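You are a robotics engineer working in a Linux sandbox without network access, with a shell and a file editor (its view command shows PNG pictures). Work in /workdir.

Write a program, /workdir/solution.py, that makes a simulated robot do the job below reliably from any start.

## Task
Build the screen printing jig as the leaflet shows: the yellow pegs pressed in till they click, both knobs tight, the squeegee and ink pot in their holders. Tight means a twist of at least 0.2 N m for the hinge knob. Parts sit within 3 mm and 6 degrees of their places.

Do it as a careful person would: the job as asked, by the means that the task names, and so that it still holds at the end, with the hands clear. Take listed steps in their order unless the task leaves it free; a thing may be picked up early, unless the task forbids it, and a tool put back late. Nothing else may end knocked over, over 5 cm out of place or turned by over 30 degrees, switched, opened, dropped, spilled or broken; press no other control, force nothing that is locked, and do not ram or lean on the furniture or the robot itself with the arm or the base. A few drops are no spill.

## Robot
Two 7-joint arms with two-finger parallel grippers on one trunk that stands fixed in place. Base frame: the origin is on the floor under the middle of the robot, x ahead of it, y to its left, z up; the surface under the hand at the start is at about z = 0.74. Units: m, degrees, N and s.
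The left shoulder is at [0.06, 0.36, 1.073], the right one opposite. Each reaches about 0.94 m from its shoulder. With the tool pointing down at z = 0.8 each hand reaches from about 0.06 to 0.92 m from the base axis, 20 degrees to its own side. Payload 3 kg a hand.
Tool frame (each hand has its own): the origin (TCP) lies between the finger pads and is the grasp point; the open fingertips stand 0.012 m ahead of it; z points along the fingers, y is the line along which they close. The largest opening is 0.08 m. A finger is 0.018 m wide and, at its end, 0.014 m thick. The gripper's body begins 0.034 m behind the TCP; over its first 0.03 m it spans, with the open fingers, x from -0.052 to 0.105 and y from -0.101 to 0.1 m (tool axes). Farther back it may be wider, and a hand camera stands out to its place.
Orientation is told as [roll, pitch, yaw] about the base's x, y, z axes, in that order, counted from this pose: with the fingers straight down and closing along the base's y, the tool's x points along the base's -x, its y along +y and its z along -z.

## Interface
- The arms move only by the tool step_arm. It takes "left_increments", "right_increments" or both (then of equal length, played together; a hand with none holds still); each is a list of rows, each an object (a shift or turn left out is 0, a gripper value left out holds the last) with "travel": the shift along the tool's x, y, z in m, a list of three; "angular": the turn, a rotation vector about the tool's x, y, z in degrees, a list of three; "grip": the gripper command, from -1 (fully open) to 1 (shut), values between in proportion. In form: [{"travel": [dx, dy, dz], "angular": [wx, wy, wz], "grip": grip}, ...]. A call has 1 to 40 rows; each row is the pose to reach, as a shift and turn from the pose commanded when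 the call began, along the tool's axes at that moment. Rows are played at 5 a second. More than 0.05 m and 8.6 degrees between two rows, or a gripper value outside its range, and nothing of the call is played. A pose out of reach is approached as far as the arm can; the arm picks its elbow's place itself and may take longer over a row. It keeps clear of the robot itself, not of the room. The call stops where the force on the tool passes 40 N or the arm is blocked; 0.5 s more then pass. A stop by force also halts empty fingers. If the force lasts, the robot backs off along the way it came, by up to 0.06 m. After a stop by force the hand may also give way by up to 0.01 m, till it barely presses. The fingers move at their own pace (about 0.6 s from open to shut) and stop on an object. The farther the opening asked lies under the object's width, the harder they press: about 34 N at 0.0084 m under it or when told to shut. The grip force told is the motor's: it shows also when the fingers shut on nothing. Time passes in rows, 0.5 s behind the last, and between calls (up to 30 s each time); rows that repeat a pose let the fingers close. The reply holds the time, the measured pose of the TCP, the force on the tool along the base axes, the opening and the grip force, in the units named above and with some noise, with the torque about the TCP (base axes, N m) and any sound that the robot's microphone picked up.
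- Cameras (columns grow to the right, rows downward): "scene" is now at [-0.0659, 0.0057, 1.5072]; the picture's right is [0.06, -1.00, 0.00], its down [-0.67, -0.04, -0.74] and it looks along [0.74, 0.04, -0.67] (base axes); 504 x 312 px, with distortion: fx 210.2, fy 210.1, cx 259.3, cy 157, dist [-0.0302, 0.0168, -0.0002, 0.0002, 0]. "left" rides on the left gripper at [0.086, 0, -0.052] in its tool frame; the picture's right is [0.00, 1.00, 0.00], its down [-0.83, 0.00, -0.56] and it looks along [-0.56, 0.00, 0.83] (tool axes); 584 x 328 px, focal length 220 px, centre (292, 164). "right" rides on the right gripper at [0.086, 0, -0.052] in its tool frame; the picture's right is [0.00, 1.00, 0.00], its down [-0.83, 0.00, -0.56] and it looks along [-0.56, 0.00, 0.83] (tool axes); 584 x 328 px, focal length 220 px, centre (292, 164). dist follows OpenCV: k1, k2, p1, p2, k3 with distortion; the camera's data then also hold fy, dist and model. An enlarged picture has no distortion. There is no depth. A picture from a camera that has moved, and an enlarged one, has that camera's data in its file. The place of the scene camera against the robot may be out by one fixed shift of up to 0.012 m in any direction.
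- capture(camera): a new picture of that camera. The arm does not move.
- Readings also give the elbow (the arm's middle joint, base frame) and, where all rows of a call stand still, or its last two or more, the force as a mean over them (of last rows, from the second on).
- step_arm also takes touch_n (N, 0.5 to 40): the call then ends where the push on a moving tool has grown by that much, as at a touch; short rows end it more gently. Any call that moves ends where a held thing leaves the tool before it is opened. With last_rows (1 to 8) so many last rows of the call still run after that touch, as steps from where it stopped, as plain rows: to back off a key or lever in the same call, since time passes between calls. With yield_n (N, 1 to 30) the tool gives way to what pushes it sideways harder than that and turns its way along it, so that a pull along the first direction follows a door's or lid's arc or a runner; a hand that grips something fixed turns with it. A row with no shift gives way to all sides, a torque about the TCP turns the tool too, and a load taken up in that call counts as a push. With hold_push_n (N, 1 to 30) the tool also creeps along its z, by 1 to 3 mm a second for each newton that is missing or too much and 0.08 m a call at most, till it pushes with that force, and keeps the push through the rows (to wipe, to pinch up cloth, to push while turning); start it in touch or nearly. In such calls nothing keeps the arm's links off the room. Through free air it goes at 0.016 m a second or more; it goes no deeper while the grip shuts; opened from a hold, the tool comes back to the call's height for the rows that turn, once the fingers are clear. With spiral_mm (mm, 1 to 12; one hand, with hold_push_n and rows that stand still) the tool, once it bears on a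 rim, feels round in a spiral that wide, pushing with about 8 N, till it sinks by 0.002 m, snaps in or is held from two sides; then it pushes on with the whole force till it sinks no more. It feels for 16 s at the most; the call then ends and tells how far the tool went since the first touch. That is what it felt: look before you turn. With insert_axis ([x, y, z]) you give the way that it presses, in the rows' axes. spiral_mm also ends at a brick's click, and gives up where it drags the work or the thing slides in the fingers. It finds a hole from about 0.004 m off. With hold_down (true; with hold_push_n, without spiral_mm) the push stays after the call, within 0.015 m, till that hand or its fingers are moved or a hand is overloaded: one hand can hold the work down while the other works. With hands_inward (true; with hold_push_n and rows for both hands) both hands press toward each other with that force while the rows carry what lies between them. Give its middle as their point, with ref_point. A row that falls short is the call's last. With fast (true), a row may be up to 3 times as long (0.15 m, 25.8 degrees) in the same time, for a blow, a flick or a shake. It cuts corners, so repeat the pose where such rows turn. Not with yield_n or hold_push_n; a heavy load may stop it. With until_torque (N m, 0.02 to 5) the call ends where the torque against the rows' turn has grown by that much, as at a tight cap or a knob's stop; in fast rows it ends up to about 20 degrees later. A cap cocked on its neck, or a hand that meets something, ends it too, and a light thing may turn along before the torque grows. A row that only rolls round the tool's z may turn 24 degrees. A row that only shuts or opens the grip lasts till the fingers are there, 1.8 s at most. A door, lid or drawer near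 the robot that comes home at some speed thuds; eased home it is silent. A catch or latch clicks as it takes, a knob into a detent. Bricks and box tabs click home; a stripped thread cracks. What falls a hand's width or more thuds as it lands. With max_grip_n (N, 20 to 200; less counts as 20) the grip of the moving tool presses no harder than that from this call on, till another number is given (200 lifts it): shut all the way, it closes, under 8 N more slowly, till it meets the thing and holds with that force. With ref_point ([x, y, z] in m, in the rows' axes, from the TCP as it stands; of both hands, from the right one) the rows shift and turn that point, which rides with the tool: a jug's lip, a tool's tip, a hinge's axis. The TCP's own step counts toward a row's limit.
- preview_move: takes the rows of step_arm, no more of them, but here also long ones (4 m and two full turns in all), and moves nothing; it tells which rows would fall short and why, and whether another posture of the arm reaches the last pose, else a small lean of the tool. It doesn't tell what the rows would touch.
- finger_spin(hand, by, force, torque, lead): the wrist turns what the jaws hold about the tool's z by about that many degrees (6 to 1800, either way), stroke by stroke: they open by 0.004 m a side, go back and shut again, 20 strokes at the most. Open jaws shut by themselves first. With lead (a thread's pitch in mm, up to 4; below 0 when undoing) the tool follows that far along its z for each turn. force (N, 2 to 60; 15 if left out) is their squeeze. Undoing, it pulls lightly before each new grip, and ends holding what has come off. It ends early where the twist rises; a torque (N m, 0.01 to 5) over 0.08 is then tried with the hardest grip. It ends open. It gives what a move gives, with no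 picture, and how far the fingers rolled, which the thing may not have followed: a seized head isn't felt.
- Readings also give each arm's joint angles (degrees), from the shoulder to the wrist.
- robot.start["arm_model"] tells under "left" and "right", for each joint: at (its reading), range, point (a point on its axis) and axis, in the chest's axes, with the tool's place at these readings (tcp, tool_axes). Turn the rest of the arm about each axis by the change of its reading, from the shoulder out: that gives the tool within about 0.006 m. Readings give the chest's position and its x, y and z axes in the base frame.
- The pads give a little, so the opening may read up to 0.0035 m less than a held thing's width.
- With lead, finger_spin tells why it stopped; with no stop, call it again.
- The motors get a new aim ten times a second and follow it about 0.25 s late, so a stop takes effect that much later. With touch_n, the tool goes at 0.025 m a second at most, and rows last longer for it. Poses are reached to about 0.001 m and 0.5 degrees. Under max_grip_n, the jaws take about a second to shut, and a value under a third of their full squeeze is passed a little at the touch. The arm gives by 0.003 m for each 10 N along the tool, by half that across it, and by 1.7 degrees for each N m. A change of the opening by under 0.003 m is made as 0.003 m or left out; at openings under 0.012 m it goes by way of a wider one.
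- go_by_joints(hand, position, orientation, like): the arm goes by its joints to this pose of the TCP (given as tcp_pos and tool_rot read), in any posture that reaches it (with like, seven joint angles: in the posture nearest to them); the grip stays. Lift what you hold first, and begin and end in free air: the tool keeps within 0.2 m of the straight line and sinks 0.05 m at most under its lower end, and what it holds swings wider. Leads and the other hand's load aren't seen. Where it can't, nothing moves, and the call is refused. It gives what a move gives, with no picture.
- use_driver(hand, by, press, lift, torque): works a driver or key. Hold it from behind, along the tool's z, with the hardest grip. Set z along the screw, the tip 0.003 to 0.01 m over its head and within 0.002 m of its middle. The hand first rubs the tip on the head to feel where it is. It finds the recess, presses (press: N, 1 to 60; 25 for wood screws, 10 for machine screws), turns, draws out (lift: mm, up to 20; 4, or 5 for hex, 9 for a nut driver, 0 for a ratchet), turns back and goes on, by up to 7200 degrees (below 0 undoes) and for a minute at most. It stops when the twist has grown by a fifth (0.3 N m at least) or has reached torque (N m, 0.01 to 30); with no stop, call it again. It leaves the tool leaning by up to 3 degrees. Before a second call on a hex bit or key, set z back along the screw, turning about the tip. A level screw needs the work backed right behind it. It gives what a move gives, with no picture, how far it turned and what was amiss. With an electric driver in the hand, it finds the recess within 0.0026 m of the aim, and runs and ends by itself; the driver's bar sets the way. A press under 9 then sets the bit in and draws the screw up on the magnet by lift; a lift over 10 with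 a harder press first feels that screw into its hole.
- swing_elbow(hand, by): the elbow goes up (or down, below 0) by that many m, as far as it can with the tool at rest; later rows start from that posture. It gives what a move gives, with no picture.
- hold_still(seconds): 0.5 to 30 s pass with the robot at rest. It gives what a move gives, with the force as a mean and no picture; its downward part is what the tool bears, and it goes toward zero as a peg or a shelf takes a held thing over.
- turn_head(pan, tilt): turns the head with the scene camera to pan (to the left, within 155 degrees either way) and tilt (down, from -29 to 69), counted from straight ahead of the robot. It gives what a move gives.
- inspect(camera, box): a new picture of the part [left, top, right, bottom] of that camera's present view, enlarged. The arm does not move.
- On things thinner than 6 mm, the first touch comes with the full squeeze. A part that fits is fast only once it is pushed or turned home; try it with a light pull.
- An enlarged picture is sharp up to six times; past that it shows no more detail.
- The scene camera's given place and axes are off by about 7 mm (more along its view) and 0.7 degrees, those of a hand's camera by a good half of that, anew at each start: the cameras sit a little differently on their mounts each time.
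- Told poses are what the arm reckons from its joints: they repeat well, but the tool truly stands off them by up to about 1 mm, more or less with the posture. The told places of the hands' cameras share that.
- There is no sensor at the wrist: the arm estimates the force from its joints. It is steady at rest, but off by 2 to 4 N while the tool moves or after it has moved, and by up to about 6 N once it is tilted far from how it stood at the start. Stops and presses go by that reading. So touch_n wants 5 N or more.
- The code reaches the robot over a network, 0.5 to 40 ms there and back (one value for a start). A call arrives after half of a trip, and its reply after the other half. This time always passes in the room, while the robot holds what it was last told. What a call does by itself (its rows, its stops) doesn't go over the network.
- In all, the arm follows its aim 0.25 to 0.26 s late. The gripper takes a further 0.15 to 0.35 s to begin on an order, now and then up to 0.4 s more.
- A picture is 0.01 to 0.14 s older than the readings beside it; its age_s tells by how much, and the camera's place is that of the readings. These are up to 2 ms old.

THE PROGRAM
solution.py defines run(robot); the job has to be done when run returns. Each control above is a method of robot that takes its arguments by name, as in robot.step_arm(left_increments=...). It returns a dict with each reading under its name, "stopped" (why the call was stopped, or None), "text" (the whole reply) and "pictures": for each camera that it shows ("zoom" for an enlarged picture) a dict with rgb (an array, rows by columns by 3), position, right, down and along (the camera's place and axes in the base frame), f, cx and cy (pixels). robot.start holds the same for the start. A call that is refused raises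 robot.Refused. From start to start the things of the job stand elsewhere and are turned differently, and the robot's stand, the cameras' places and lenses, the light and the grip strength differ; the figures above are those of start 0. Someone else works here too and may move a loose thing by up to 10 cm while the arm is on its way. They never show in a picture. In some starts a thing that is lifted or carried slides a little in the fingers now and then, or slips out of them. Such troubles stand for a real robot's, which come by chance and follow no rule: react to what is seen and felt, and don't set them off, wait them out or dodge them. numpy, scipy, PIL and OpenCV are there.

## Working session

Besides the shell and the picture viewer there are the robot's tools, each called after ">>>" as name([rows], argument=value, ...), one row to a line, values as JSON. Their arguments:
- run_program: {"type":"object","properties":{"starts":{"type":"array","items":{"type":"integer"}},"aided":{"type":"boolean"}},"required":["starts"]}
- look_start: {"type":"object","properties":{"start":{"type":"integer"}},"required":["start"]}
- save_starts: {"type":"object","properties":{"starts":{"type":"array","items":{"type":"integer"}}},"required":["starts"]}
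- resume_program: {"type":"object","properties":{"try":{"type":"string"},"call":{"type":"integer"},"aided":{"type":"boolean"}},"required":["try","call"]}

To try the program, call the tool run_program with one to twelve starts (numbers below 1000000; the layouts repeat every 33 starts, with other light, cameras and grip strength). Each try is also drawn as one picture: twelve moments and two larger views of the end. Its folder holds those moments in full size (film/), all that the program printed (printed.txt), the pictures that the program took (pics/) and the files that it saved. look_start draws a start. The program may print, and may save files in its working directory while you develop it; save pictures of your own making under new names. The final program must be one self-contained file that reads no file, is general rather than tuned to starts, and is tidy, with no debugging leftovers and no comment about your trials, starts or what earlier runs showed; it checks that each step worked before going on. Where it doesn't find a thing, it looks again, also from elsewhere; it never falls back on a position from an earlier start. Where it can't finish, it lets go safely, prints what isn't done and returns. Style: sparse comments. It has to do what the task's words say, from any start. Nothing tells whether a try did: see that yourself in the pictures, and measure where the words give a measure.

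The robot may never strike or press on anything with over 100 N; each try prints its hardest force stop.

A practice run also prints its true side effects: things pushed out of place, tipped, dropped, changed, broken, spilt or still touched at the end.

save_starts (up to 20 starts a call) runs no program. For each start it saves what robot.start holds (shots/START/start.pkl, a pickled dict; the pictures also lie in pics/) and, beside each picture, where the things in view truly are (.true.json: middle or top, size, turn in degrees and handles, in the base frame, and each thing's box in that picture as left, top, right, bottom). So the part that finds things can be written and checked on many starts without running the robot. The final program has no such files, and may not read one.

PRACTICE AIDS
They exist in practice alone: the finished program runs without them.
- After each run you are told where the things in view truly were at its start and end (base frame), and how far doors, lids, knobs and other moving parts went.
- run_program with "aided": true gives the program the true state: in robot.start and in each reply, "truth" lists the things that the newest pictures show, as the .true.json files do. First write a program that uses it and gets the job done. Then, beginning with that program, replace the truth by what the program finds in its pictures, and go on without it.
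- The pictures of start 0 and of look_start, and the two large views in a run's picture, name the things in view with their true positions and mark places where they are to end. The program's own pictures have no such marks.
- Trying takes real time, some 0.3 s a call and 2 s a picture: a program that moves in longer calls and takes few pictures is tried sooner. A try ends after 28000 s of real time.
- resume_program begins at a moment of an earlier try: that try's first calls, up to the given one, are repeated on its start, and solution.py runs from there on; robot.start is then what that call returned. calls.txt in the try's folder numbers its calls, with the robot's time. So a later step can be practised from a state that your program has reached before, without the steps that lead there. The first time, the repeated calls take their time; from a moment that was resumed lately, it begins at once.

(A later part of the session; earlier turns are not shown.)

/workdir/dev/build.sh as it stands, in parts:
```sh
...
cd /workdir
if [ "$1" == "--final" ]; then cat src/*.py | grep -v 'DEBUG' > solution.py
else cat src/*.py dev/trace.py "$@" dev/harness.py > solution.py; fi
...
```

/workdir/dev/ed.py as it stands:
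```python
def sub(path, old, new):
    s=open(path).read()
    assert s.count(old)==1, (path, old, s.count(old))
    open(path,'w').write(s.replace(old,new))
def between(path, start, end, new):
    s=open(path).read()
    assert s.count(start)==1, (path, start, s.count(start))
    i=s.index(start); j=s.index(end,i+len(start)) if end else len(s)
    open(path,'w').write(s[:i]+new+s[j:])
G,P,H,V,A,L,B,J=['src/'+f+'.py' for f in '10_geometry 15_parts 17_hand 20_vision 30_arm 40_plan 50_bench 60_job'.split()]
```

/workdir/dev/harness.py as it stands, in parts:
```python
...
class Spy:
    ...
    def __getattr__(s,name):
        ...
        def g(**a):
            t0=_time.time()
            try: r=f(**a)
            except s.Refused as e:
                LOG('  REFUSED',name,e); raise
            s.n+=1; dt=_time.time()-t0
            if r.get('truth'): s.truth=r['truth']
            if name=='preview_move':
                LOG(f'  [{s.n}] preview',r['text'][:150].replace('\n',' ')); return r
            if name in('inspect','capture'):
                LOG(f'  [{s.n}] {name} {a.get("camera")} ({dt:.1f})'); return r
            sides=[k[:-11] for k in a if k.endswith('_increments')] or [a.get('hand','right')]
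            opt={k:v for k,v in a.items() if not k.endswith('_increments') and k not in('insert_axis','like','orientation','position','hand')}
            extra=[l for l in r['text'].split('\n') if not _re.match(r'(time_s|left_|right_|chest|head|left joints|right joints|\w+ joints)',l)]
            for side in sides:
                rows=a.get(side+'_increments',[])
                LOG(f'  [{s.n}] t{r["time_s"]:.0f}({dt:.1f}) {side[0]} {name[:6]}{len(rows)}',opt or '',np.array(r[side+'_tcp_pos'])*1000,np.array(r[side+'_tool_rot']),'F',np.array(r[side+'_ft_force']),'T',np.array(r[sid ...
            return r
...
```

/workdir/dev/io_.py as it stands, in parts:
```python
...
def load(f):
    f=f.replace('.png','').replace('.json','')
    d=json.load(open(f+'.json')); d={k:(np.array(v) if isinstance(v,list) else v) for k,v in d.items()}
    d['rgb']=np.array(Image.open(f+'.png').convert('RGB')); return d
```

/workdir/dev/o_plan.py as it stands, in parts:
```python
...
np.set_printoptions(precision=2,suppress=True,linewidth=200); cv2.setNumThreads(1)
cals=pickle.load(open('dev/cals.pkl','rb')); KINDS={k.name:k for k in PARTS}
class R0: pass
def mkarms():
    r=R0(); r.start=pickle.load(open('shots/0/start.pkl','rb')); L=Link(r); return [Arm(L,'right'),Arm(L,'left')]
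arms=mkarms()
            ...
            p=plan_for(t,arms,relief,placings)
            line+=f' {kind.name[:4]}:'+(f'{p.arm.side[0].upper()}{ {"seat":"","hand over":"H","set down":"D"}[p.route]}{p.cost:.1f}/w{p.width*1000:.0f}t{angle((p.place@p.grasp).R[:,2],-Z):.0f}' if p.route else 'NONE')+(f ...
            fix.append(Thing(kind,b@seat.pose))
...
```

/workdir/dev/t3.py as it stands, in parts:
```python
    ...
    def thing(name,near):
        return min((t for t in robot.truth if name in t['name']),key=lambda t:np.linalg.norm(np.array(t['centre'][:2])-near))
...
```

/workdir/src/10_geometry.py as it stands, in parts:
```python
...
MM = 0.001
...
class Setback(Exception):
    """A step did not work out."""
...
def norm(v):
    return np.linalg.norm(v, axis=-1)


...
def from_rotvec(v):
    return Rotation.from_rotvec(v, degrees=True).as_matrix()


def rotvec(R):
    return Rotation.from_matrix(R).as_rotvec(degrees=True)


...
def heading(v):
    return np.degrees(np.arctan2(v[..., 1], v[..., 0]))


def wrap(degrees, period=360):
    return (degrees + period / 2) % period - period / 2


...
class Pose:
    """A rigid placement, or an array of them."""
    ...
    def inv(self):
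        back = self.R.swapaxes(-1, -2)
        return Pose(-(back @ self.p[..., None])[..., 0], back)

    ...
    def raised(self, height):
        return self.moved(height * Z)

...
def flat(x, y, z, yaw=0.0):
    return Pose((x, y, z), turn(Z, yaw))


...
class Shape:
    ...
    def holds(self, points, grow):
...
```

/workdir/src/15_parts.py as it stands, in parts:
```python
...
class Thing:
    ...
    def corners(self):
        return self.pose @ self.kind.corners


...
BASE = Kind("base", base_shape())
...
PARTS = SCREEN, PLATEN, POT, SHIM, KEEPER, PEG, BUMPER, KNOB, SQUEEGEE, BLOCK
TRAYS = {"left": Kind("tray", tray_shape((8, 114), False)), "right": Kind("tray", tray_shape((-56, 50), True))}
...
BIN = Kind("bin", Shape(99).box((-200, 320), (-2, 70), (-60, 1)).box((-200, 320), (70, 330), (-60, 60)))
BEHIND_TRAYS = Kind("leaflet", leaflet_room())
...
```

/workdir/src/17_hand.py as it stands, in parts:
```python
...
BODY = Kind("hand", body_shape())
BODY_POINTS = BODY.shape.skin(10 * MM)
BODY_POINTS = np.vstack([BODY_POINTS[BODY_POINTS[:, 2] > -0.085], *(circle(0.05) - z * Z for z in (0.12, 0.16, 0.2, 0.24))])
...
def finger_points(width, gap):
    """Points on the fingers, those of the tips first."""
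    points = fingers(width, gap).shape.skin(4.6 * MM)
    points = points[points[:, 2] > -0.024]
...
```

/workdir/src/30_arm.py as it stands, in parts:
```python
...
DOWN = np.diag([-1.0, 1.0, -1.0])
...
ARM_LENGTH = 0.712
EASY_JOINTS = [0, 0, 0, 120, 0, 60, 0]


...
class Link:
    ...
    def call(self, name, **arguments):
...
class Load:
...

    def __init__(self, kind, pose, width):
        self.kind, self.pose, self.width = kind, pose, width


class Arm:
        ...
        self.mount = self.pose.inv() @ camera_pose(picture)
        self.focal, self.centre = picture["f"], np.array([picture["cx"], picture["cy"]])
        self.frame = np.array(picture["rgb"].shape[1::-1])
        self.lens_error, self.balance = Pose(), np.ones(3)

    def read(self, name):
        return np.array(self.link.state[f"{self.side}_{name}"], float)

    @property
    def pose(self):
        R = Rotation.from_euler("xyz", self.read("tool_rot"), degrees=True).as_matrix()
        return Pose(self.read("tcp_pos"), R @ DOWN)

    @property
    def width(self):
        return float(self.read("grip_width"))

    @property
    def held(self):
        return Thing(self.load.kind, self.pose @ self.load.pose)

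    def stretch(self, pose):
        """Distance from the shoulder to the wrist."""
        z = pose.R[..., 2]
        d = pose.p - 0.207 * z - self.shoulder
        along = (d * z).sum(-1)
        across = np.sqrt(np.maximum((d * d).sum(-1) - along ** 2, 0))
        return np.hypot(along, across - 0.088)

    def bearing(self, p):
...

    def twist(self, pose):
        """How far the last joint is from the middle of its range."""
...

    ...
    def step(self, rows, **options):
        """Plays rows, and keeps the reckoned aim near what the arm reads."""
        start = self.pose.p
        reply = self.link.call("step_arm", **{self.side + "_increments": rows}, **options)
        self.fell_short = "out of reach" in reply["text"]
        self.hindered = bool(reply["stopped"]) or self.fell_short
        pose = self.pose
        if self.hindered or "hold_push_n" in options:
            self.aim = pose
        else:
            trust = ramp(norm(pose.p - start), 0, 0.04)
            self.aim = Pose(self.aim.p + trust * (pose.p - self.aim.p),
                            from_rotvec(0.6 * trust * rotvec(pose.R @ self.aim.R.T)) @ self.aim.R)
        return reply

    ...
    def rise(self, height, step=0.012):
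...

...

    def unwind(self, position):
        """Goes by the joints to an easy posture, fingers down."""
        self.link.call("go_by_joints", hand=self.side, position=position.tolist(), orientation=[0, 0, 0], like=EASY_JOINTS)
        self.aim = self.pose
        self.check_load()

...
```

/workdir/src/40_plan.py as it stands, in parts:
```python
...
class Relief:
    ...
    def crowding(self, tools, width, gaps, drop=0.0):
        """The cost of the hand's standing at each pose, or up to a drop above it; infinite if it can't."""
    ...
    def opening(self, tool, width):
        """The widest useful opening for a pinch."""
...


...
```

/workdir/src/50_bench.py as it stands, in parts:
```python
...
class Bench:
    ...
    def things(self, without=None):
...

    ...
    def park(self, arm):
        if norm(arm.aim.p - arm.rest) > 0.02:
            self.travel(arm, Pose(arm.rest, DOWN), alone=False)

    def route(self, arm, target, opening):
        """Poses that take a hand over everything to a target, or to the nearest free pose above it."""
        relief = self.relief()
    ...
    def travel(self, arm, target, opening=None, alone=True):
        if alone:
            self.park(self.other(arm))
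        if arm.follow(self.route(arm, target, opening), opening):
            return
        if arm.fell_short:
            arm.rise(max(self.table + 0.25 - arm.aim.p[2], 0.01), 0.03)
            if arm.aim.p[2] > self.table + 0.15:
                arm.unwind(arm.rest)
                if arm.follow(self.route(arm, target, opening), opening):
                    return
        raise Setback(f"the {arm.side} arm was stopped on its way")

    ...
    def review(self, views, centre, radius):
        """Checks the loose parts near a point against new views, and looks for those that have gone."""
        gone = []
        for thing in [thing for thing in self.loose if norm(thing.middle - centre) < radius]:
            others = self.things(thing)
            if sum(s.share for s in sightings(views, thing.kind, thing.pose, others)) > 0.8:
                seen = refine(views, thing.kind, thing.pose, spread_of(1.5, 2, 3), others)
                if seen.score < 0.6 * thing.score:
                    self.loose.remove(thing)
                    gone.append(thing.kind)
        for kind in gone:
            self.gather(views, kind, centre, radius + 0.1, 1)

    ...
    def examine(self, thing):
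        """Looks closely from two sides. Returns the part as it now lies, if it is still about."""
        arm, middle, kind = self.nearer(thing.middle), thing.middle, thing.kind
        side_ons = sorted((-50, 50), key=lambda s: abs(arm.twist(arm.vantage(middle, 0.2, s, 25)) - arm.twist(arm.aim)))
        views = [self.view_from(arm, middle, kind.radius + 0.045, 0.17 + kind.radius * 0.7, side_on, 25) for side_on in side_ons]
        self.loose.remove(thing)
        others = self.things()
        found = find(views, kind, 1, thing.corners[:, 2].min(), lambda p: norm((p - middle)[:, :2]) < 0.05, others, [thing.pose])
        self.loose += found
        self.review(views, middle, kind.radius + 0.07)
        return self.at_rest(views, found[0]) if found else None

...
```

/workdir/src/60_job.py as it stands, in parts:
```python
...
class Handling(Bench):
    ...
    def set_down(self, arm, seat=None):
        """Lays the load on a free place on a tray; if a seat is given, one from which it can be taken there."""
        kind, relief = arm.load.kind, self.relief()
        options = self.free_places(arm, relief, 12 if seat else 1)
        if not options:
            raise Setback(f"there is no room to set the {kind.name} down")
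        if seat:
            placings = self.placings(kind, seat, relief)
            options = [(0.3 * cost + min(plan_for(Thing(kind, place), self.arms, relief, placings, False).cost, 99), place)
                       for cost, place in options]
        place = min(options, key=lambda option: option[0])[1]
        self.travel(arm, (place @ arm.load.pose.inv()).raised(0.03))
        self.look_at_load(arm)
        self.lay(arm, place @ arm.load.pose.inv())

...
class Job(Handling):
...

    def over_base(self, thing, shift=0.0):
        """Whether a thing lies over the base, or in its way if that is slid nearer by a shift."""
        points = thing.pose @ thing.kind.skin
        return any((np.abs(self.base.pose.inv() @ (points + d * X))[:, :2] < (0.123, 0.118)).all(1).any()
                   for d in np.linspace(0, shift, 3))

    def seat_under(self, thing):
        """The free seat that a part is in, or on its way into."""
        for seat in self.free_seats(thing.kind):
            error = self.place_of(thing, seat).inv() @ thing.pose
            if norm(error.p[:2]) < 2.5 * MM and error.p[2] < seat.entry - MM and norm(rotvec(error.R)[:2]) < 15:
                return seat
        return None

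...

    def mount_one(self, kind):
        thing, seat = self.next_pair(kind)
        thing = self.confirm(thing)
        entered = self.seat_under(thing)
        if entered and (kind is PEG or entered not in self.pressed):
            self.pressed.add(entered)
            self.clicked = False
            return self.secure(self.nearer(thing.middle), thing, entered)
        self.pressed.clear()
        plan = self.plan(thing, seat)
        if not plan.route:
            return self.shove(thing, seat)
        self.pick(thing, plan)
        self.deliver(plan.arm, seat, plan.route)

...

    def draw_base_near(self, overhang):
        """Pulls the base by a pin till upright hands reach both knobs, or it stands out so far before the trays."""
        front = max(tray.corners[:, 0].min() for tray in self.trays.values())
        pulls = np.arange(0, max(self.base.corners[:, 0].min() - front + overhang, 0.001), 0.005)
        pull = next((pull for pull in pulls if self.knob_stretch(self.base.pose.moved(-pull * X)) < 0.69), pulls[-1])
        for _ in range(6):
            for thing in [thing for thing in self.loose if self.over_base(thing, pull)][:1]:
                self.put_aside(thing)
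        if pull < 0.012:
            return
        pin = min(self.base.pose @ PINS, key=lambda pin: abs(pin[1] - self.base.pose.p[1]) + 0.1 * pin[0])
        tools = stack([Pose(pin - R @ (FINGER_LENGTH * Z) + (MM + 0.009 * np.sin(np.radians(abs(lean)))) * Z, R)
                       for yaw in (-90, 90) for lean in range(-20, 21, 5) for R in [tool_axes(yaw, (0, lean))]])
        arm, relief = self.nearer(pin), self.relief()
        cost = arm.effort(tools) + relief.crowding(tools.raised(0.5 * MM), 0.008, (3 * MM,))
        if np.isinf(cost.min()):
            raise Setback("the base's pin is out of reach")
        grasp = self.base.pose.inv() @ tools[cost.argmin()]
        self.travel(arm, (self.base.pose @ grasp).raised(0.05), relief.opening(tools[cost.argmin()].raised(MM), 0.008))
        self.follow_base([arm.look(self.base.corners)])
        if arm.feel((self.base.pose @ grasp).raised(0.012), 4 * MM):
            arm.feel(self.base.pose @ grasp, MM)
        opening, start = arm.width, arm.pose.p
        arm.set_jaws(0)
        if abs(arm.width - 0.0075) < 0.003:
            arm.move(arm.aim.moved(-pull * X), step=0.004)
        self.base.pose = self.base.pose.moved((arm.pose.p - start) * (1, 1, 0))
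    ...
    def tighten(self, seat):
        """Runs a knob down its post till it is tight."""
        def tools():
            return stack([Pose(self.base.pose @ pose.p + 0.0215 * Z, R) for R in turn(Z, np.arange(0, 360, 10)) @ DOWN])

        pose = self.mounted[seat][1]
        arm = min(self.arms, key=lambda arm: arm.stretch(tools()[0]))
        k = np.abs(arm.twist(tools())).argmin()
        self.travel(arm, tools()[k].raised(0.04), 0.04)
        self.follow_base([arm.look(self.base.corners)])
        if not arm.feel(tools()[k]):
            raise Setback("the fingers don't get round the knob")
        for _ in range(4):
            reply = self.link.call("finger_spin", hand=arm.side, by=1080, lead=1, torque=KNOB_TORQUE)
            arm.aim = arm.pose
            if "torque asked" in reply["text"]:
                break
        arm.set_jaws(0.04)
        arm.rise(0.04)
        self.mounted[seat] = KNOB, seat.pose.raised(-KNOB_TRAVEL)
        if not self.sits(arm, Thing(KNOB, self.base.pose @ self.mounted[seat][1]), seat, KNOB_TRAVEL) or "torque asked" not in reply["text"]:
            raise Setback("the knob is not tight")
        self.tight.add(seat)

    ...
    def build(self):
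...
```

```bash
cd /workdir; python3 - <<'EOF'
exec(open('dev/ed.py').read())
sub(J,"relief.crowding(tools.raised(0.5 * MM), 0.008, (3 * MM,))","relief.crowding(tools.raised(0.5 * MM), 0.014, (3 * MM,))")
sub(J,"relief.opening(tools[cost.argmin()].raised(MM), 0.008))","relief.opening(tools[cost.argmin()].raised(MM), 0.014))")
between(J,'    def over_base(','    def seat_under','''    def over_base(self, thing, shift=0.0):
        """Whether a thing lies on the base, or in its way if that is slid nearer by a shift."""
        return any((np.abs(self.base.pose.inv() @ (thing.middle + d * X))[:2] < (0.125, 0.12)).all() for d in np.linspace(0, shift, 3))

''')
sub(A,'''    def __init__(self, kind, pose, width):
        self.kind, self.pose, self.width = kind, pose, width
''','''    def __init__(self, kind, pose, width):
        self.kind, self.pose, self.width = kind, pose, width
        self.origin = None  # where the tool picked it up
''')
sub(J,'''        self.loose.remove(thing)
        arm.rise(0.006, 0.003)''','''        arm.load.origin = tool
        self.loose.remove(thing)
        arm.rise(0.006, 0.003)''')
sub(J,'''        if not options:
            raise Setback(f"there is no room to set the {kind.name} down")
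''','''        if not options and arm.load.origin:
            options = [(0, arm.load.origin @ arm.load.pose)]
        if not options:
            raise Setback(f"there is no room to set the {kind.name} down")
''')
sub(A,'''    def stretch(self, pose):''','''    @property
    def winding(self):
        """How far the elbow has wandered from straight up."""
        joints = self.read("joint angles")
        return max(abs(joints[2]), abs(wrap(joints[0] + self.bearing(self.aim.p))))

    def stretch(self, pose):''')
sub(B,'''            self.travel(arm, Pose(arm.rest, DOWN), alone=False)
''','''            self.travel(arm, Pose(arm.rest, DOWN), alone=False)
        if arm.winding > 20:
            arm.unwind()
''')
sub(B,'arm.unwind(arm.rest)','arm.unwind()')
sub(A,'''    def unwind(self, position):
        """Goes by the joints to an easy posture, fingers down."""
        self.link.call("go_by_joints", hand=self.side, position=position.tolist(),''','''    def unwind(self):
        """Goes by the joints to an easy posture at its place of rest."""
        self.link.call("go_by_joints", hand=self.side, position=self.rest.tolist(),''')
sub(A,'EASY_JOINTS = [0, 0, 0, 120, 0, 60, 0]\n','')
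sub(A,'like=EASY_JOINTS)','\n                       like=[-self.bearing(self.rest), -15, 0, 143, 0, 52, -self.bearing(self.rest)])')
sub(A,'orientation=[0, 0, 0], \n','orientation=[0, 0, 0],\n')
sub(B,'''        side_ons = sorted((-50, 50)''','''        if arm.winding > 50:
            self.park(arm)
        side_ons = sorted((-50, 50)''')
EOF
cat > dev/mock.py <<'EOF'
"""Offline logic test: perfect vision, kinematic robot. usage: mock.py [-v] starts"""
import sys,time,pickle,glob,traceback,resource
for f in sorted(glob.glob('src/*.py')): exec(compile(open(f).read(),f,'exec'))
np.set_printoptions(precision=3,suppress=True,linewidth=200); cv2.setNumThreads(1)
cals=pickle.load(open('dev/cals.pkl','rb')); KINDS={k.name:k for k in PARTS}
VERB='-v' in sys.argv
class Mock:
    class Refused(Exception): pass
    def __init__(s):
        s.start=pickle.load(open('shots/0/start.pkl','rb')); s.t=0; s.obj={'left':0,'right':0}; s.job=None; s.notes=[]; s.n=0; s.skip=None
        s.P={k:Pose(s.start[k+'_tcp_pos'],Rotation.from_euler('xyz',s.start[k+'_tool_rot'],degrees=True).as_matrix()@DOWN) for k in s.obj}; s.w={k:0.08 for k in s.obj}
    def reply(s,text=''):
        r={'stopped':None,'text':text,'time_s':s.t}; s.n+=1
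        for k in s.obj:
            r[k+'_tcp_pos']=s.P[k].p; r[k+'_tool_rot']=Rotation.from_matrix(s.P[k].R@DOWN).as_euler('xyz',degrees=True); r[k+'_grip_width']=s.w[k]
            r[k+'_joint angles']=[-heading(s.P[k].p-(0.06,0.36 if k=='left' else -0.36,0)),0,0,0,0,0,0]; r[k+'_ft_force']=[0,0,0]
        return r
    def note(s,x):
        x=f'{x}@'+'<'.join(f.name for f in traceback.extract_stack()[::-1] if 'src/[56]'[:4] in f.filename and f.filename[4] in '56' and f.name not in('persist','step','build','mount_one','<lambda>'))[:40]
        if x not in s.notes: s.notes.append(x)
    def step_arm(s,**a):
        for k in s.obj:
            rows=a.get(k+'_increments')
            if not rows: continue
            assert 1<=len(rows)<=40; P0=last=s.P[k]; arm=s.job.arms[k=='left']
            for row in rows:
                P=P0@Pose(row.get('travel',[0,0,0]),from_rotvec(row.get('angular',[0,0,0]))); d=last.inv()@P
                if norm(d.p)>0.05 or norm(rotvec(d.R))>8.6: raise s.Refused(f'row too long {norm(d.p)} {norm(rotvec(d.R))}')
                if 'grip' in row:
                    assert -1<=row['grip']<=1,row; o=(1-row['grip'])*0.04
                    if o>s.obj[k]+0.002: s.obj[k]=0
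                    s.w[k]=max(o,s.obj[k])
                last=P; s.t+=0.2
                if arm.stretch(P)>0.7135: s.note(f'{k[0]} stretch')
                if abs(arm.twist(P))>163: s.note(f'{k[0]} twist')
                if not('touch_n' in a) and norm(d.p)>1e-4:
                    pts=P@np.vstack([BODY_POINTS[::2],finger_points(round(s.w[k],3),0)[::2]]); own=len(pts)
                    if arm.load: pts=np.vstack([pts,P@arm.load.pose@arm.load.kind.skin])
                    for t in s.job.things()+s.job.furniture:
                        if t.corners[:,2].max()>pts[:,2].min():
                            h=t.kind.shape.holds(t.pose.inv()@pts,-0.0022)
                            if h.any() and not(t.kind is BASE and s.obj[k]==0.0075): s.note(f'{k[0]} {"hand" if h[:own].any() else "load"} hits {t.kind.name}')
                    o='left' if k=='right' else 'right'
                    if BODY.shape.holds(s.P[o].inv()@pts[:own],0.003).any(): s.note('hands touch')
            s.P[k]=last
        s.t+=0.5
        return s.reply('heard: snap' if a.get('hold_push_n',0)>20 else '')
    def go_by_joints(s,hand,position,orientation,like): s.P[hand]=Pose(position,DOWN); return s.reply()
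    def preview_move(s,**a): return {'text':''}
    def finger_spin(s,**a): s.t+=150; return s.reply('torque asked')
def refine(views,kind,pose,*a,**k): return Thing(kind,pose,1.0,10)
Arm.look=lambda s,*a,**k:None
_sj=Arm.set_jaws
def _set(s,o):
    if o==0 and sys._getframe(1).f_code.co_name=='draw_base_near': s.link.robot.obj[s.side]=0.0075
    _sj(s,o)
Arm.set_jaws=_set
class M(Job):
    line=''
    def grip(s,arm,kind,pose,grasp,width): s.link.robot.obj[arm.side]=width-0.001; super().grip(arm,kind,pose,grasp,width)
    def look_in_hand(s,*a,**k): pass
    def follow_base(s,*a,**k): pass
    def review(s,*a,**k): pass
    def sits(s,*a,**k): return True
    def at_rest(s,views,t): return t
    def search(s,*a,**k): raise RuntimeError('search')
    def find_base(s,swing):
        s.base=Thing(BASE,Pose(*s.c['base']))
    def stock_up(s,arm,swing=0):
        c=s.c; s.trays={k:Thing(TRAYS[k],Pose(*c[k+'t'])) for k in TRAYS}
        s.furniture=[Thing(BIN,Pose(*c['bin'])),Thing(BEHIND_TRAYS,flat(s.trays['left'].pose.p[0]+0.16,s.base.pose.p[1],0.74))]
        s.loose=[Thing(KINDS[n],Pose(p,R)) for n,p,R,q in s.found]
    def pick(s,t,p):
        s.line+=f' {t.kind.name[:4]}:{p.arm.side[0].upper()}{ {"seat":"","hand over":"H","set down":"D"}[p.route]}'+f'{p.cost:.0f}'*bool(p.cost>2.5)+f'w{p.width*1000:.0f}'*bool(p.cost>2.5); super().pick(t,p)
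    def shove(s,t,seat): s.line+=f' {t.kind.name[:4]}:SHOVE'; super().shove(t,seat)
    def recover(s): s.line+=' !'+str(sys.exc_info()[1]); super().recover()
    def draw_base_near(s,o):
        x=s.base.pose.p[0]; super().draw_base_near(o); s.line+=f' pull{1000*(x-s.base.pose.p[0]):.0f}'
def find(views,kind,count,level,allowed,others,hints=()): return [Thing(kind,hints[0])]
import builtins
print_=print
def print(*a,**k): pass
if __name__=='__main__':
  for st in [int(a) for a in sys.argv[1:] if a!='-v']:
    r=Mock(); j=M(r); r.job=j; j.c=cals[st]; j.found=pickle.load(open(f'dev/found{st}.pkl','rb')); t0=time.time()
    try: j.build()
    except Exception as e: j.line+=' FAILED '+(str(e) if isinstance(e,Setback) and not VERB else traceback.format_exc()[-900:])
    print_(st,f'{r.t:.0f}s/{r.n}/cpu{time.time()-t0:.0f}/{resource.getrusage(0).ru_maxrss//1024}MB',j.line,r.notes or '',flush=True)
EOF
cat > dev/mockall.sh <<'EOF'
#!/bin/bash
cd /workdir; python3 dev/mock.py 0 1 2 3 4 5 6 > /tmp/a.txt 2>&1 &  python3 dev/mock.py 7 8 9 10 11 12 13 > /tmp/b.txt 2>&1; wait; cat /tmp/a.txt /tmp/b.txt | cut -c1-${1:-900}
EOF
chmod +x dev/mockall.sh; python3 dev/mock.py -v 0 1
```

```text
0 1053s/311/cpu49/165MB  !the base did not come along pull0 peg:R peg:RD7w14 peg:LH5w7 peg:RD9w24 peg:LH5w7 bump:R plat:R shim:L shim:R bloc:L bloc:R scre:L keep:L keep:R knob:L knob:R ink :L sque:RH3w72 ['r load hits tray@pick', 'l load hits leaflet@pick', 'l hand hits base@push<put_base_back', 'l hand hits peg@push<put_base_back', 'l hand hits screen@push<put_base_back', 'l hand hits ink pot@push<put_base_back']
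1 468s/178/cpu29/177MB  !the base did not come along pull0 peg:R peg:RH4w7 peg:RD8w14 peg:RH5w7 bump:R plat:SHOVE plat:R shim:LD7w66 shim:R shim:SHOVE !the shim can't be grasped shim:SHOVE !the shim can't be grasped shim:SHOVE !the shim can't be grasped shim:SHOVE !the shim can't be grasped shim:SHOVE !the shim can't be grasped shim:SHOVE !the shim can't be grasped FAILED Traceback (most recent call last):
  File "/workdir/dev/mock.py", line 86, in <module>
    try: j.build()
         ~~~~~~~^^
  File "src/60_job.py", line 512, in build
    self.step(kind)
    ~~~~~~~~~^^^^^^
  File "src/60_job.py", line 501, in step
    self.persist(self.mount_one, kind)
    ~~~~~~~~~~~~^^^^^^^^^^^^^^^^^^^^^^
  File "src/60_job.py", line 344, in persist
    return action(*arguments)
  File "src/60_job.py", line 400, in mount_one
    return self.shove(thing, seat)
           ~~~~~~~~~~^^^^^^^^^^^^^
  File "/workdir/dev/mock.py", line 75, in shove
    def shove(s,t,seat): s.line+=f' {t.kind.name[:4]}:SHOVE'; super().shove(t,seat)
                                                              ~~~~~~~~~~~~~^^^^^^^^
  File "src/60_job.py", line 215, in shove
    raise Setback(f"the {kind.name} can't be grasped")
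Setback: the shim can't be grasped
 ['r load hits tray@pick', 'r hand hits platen@push<shove']
```

```bash
cd /workdir && ls && ls src dev && wc -l src/*
```

```text
__pycache__
dev
pics
runs
shots
solution.py
src
start0
dev:
build.sh
cal0.pkl
cals.pkl
data.py
ed.py
found0.pkl
found1.pkl
found10.pkl
found11.pkl
found12.pkl
found13.pkl
found2.pkl
found3.pkl
found4.pkl
found5.pkl
found6.pkl
found7.pkl
found8.pkl
found9.pkl
harness.py
io_.py
m_base.py
m_parts.py
m_parts2.py
measure.py
mini.py
mock.py
mockall.sh
mont.py
o_bin.py
o_cal.py
o_col.py
o_crop.py
o_find.py
o_plan.py
o_show.py
o_tray.py
off.py
sh.sh
t1.py
t2.py
t3.py
t4.py
t_all.py
t_first.py
trace.py
tri.py

src:
10_geometry.py
15_parts.py
17_hand.py
20_vision.py
30_arm.py
40_plan.py
50_bench.py
60_job.py
   262 src/10_geometry.py
   181 src/15_parts.py
    38 src/17_hand.py
   398 src/20_vision.py
   216 src/30_arm.py
   236 src/40_plan.py
   272 src/50_bench.py
   522 src/60_job.py
  2125 total
```

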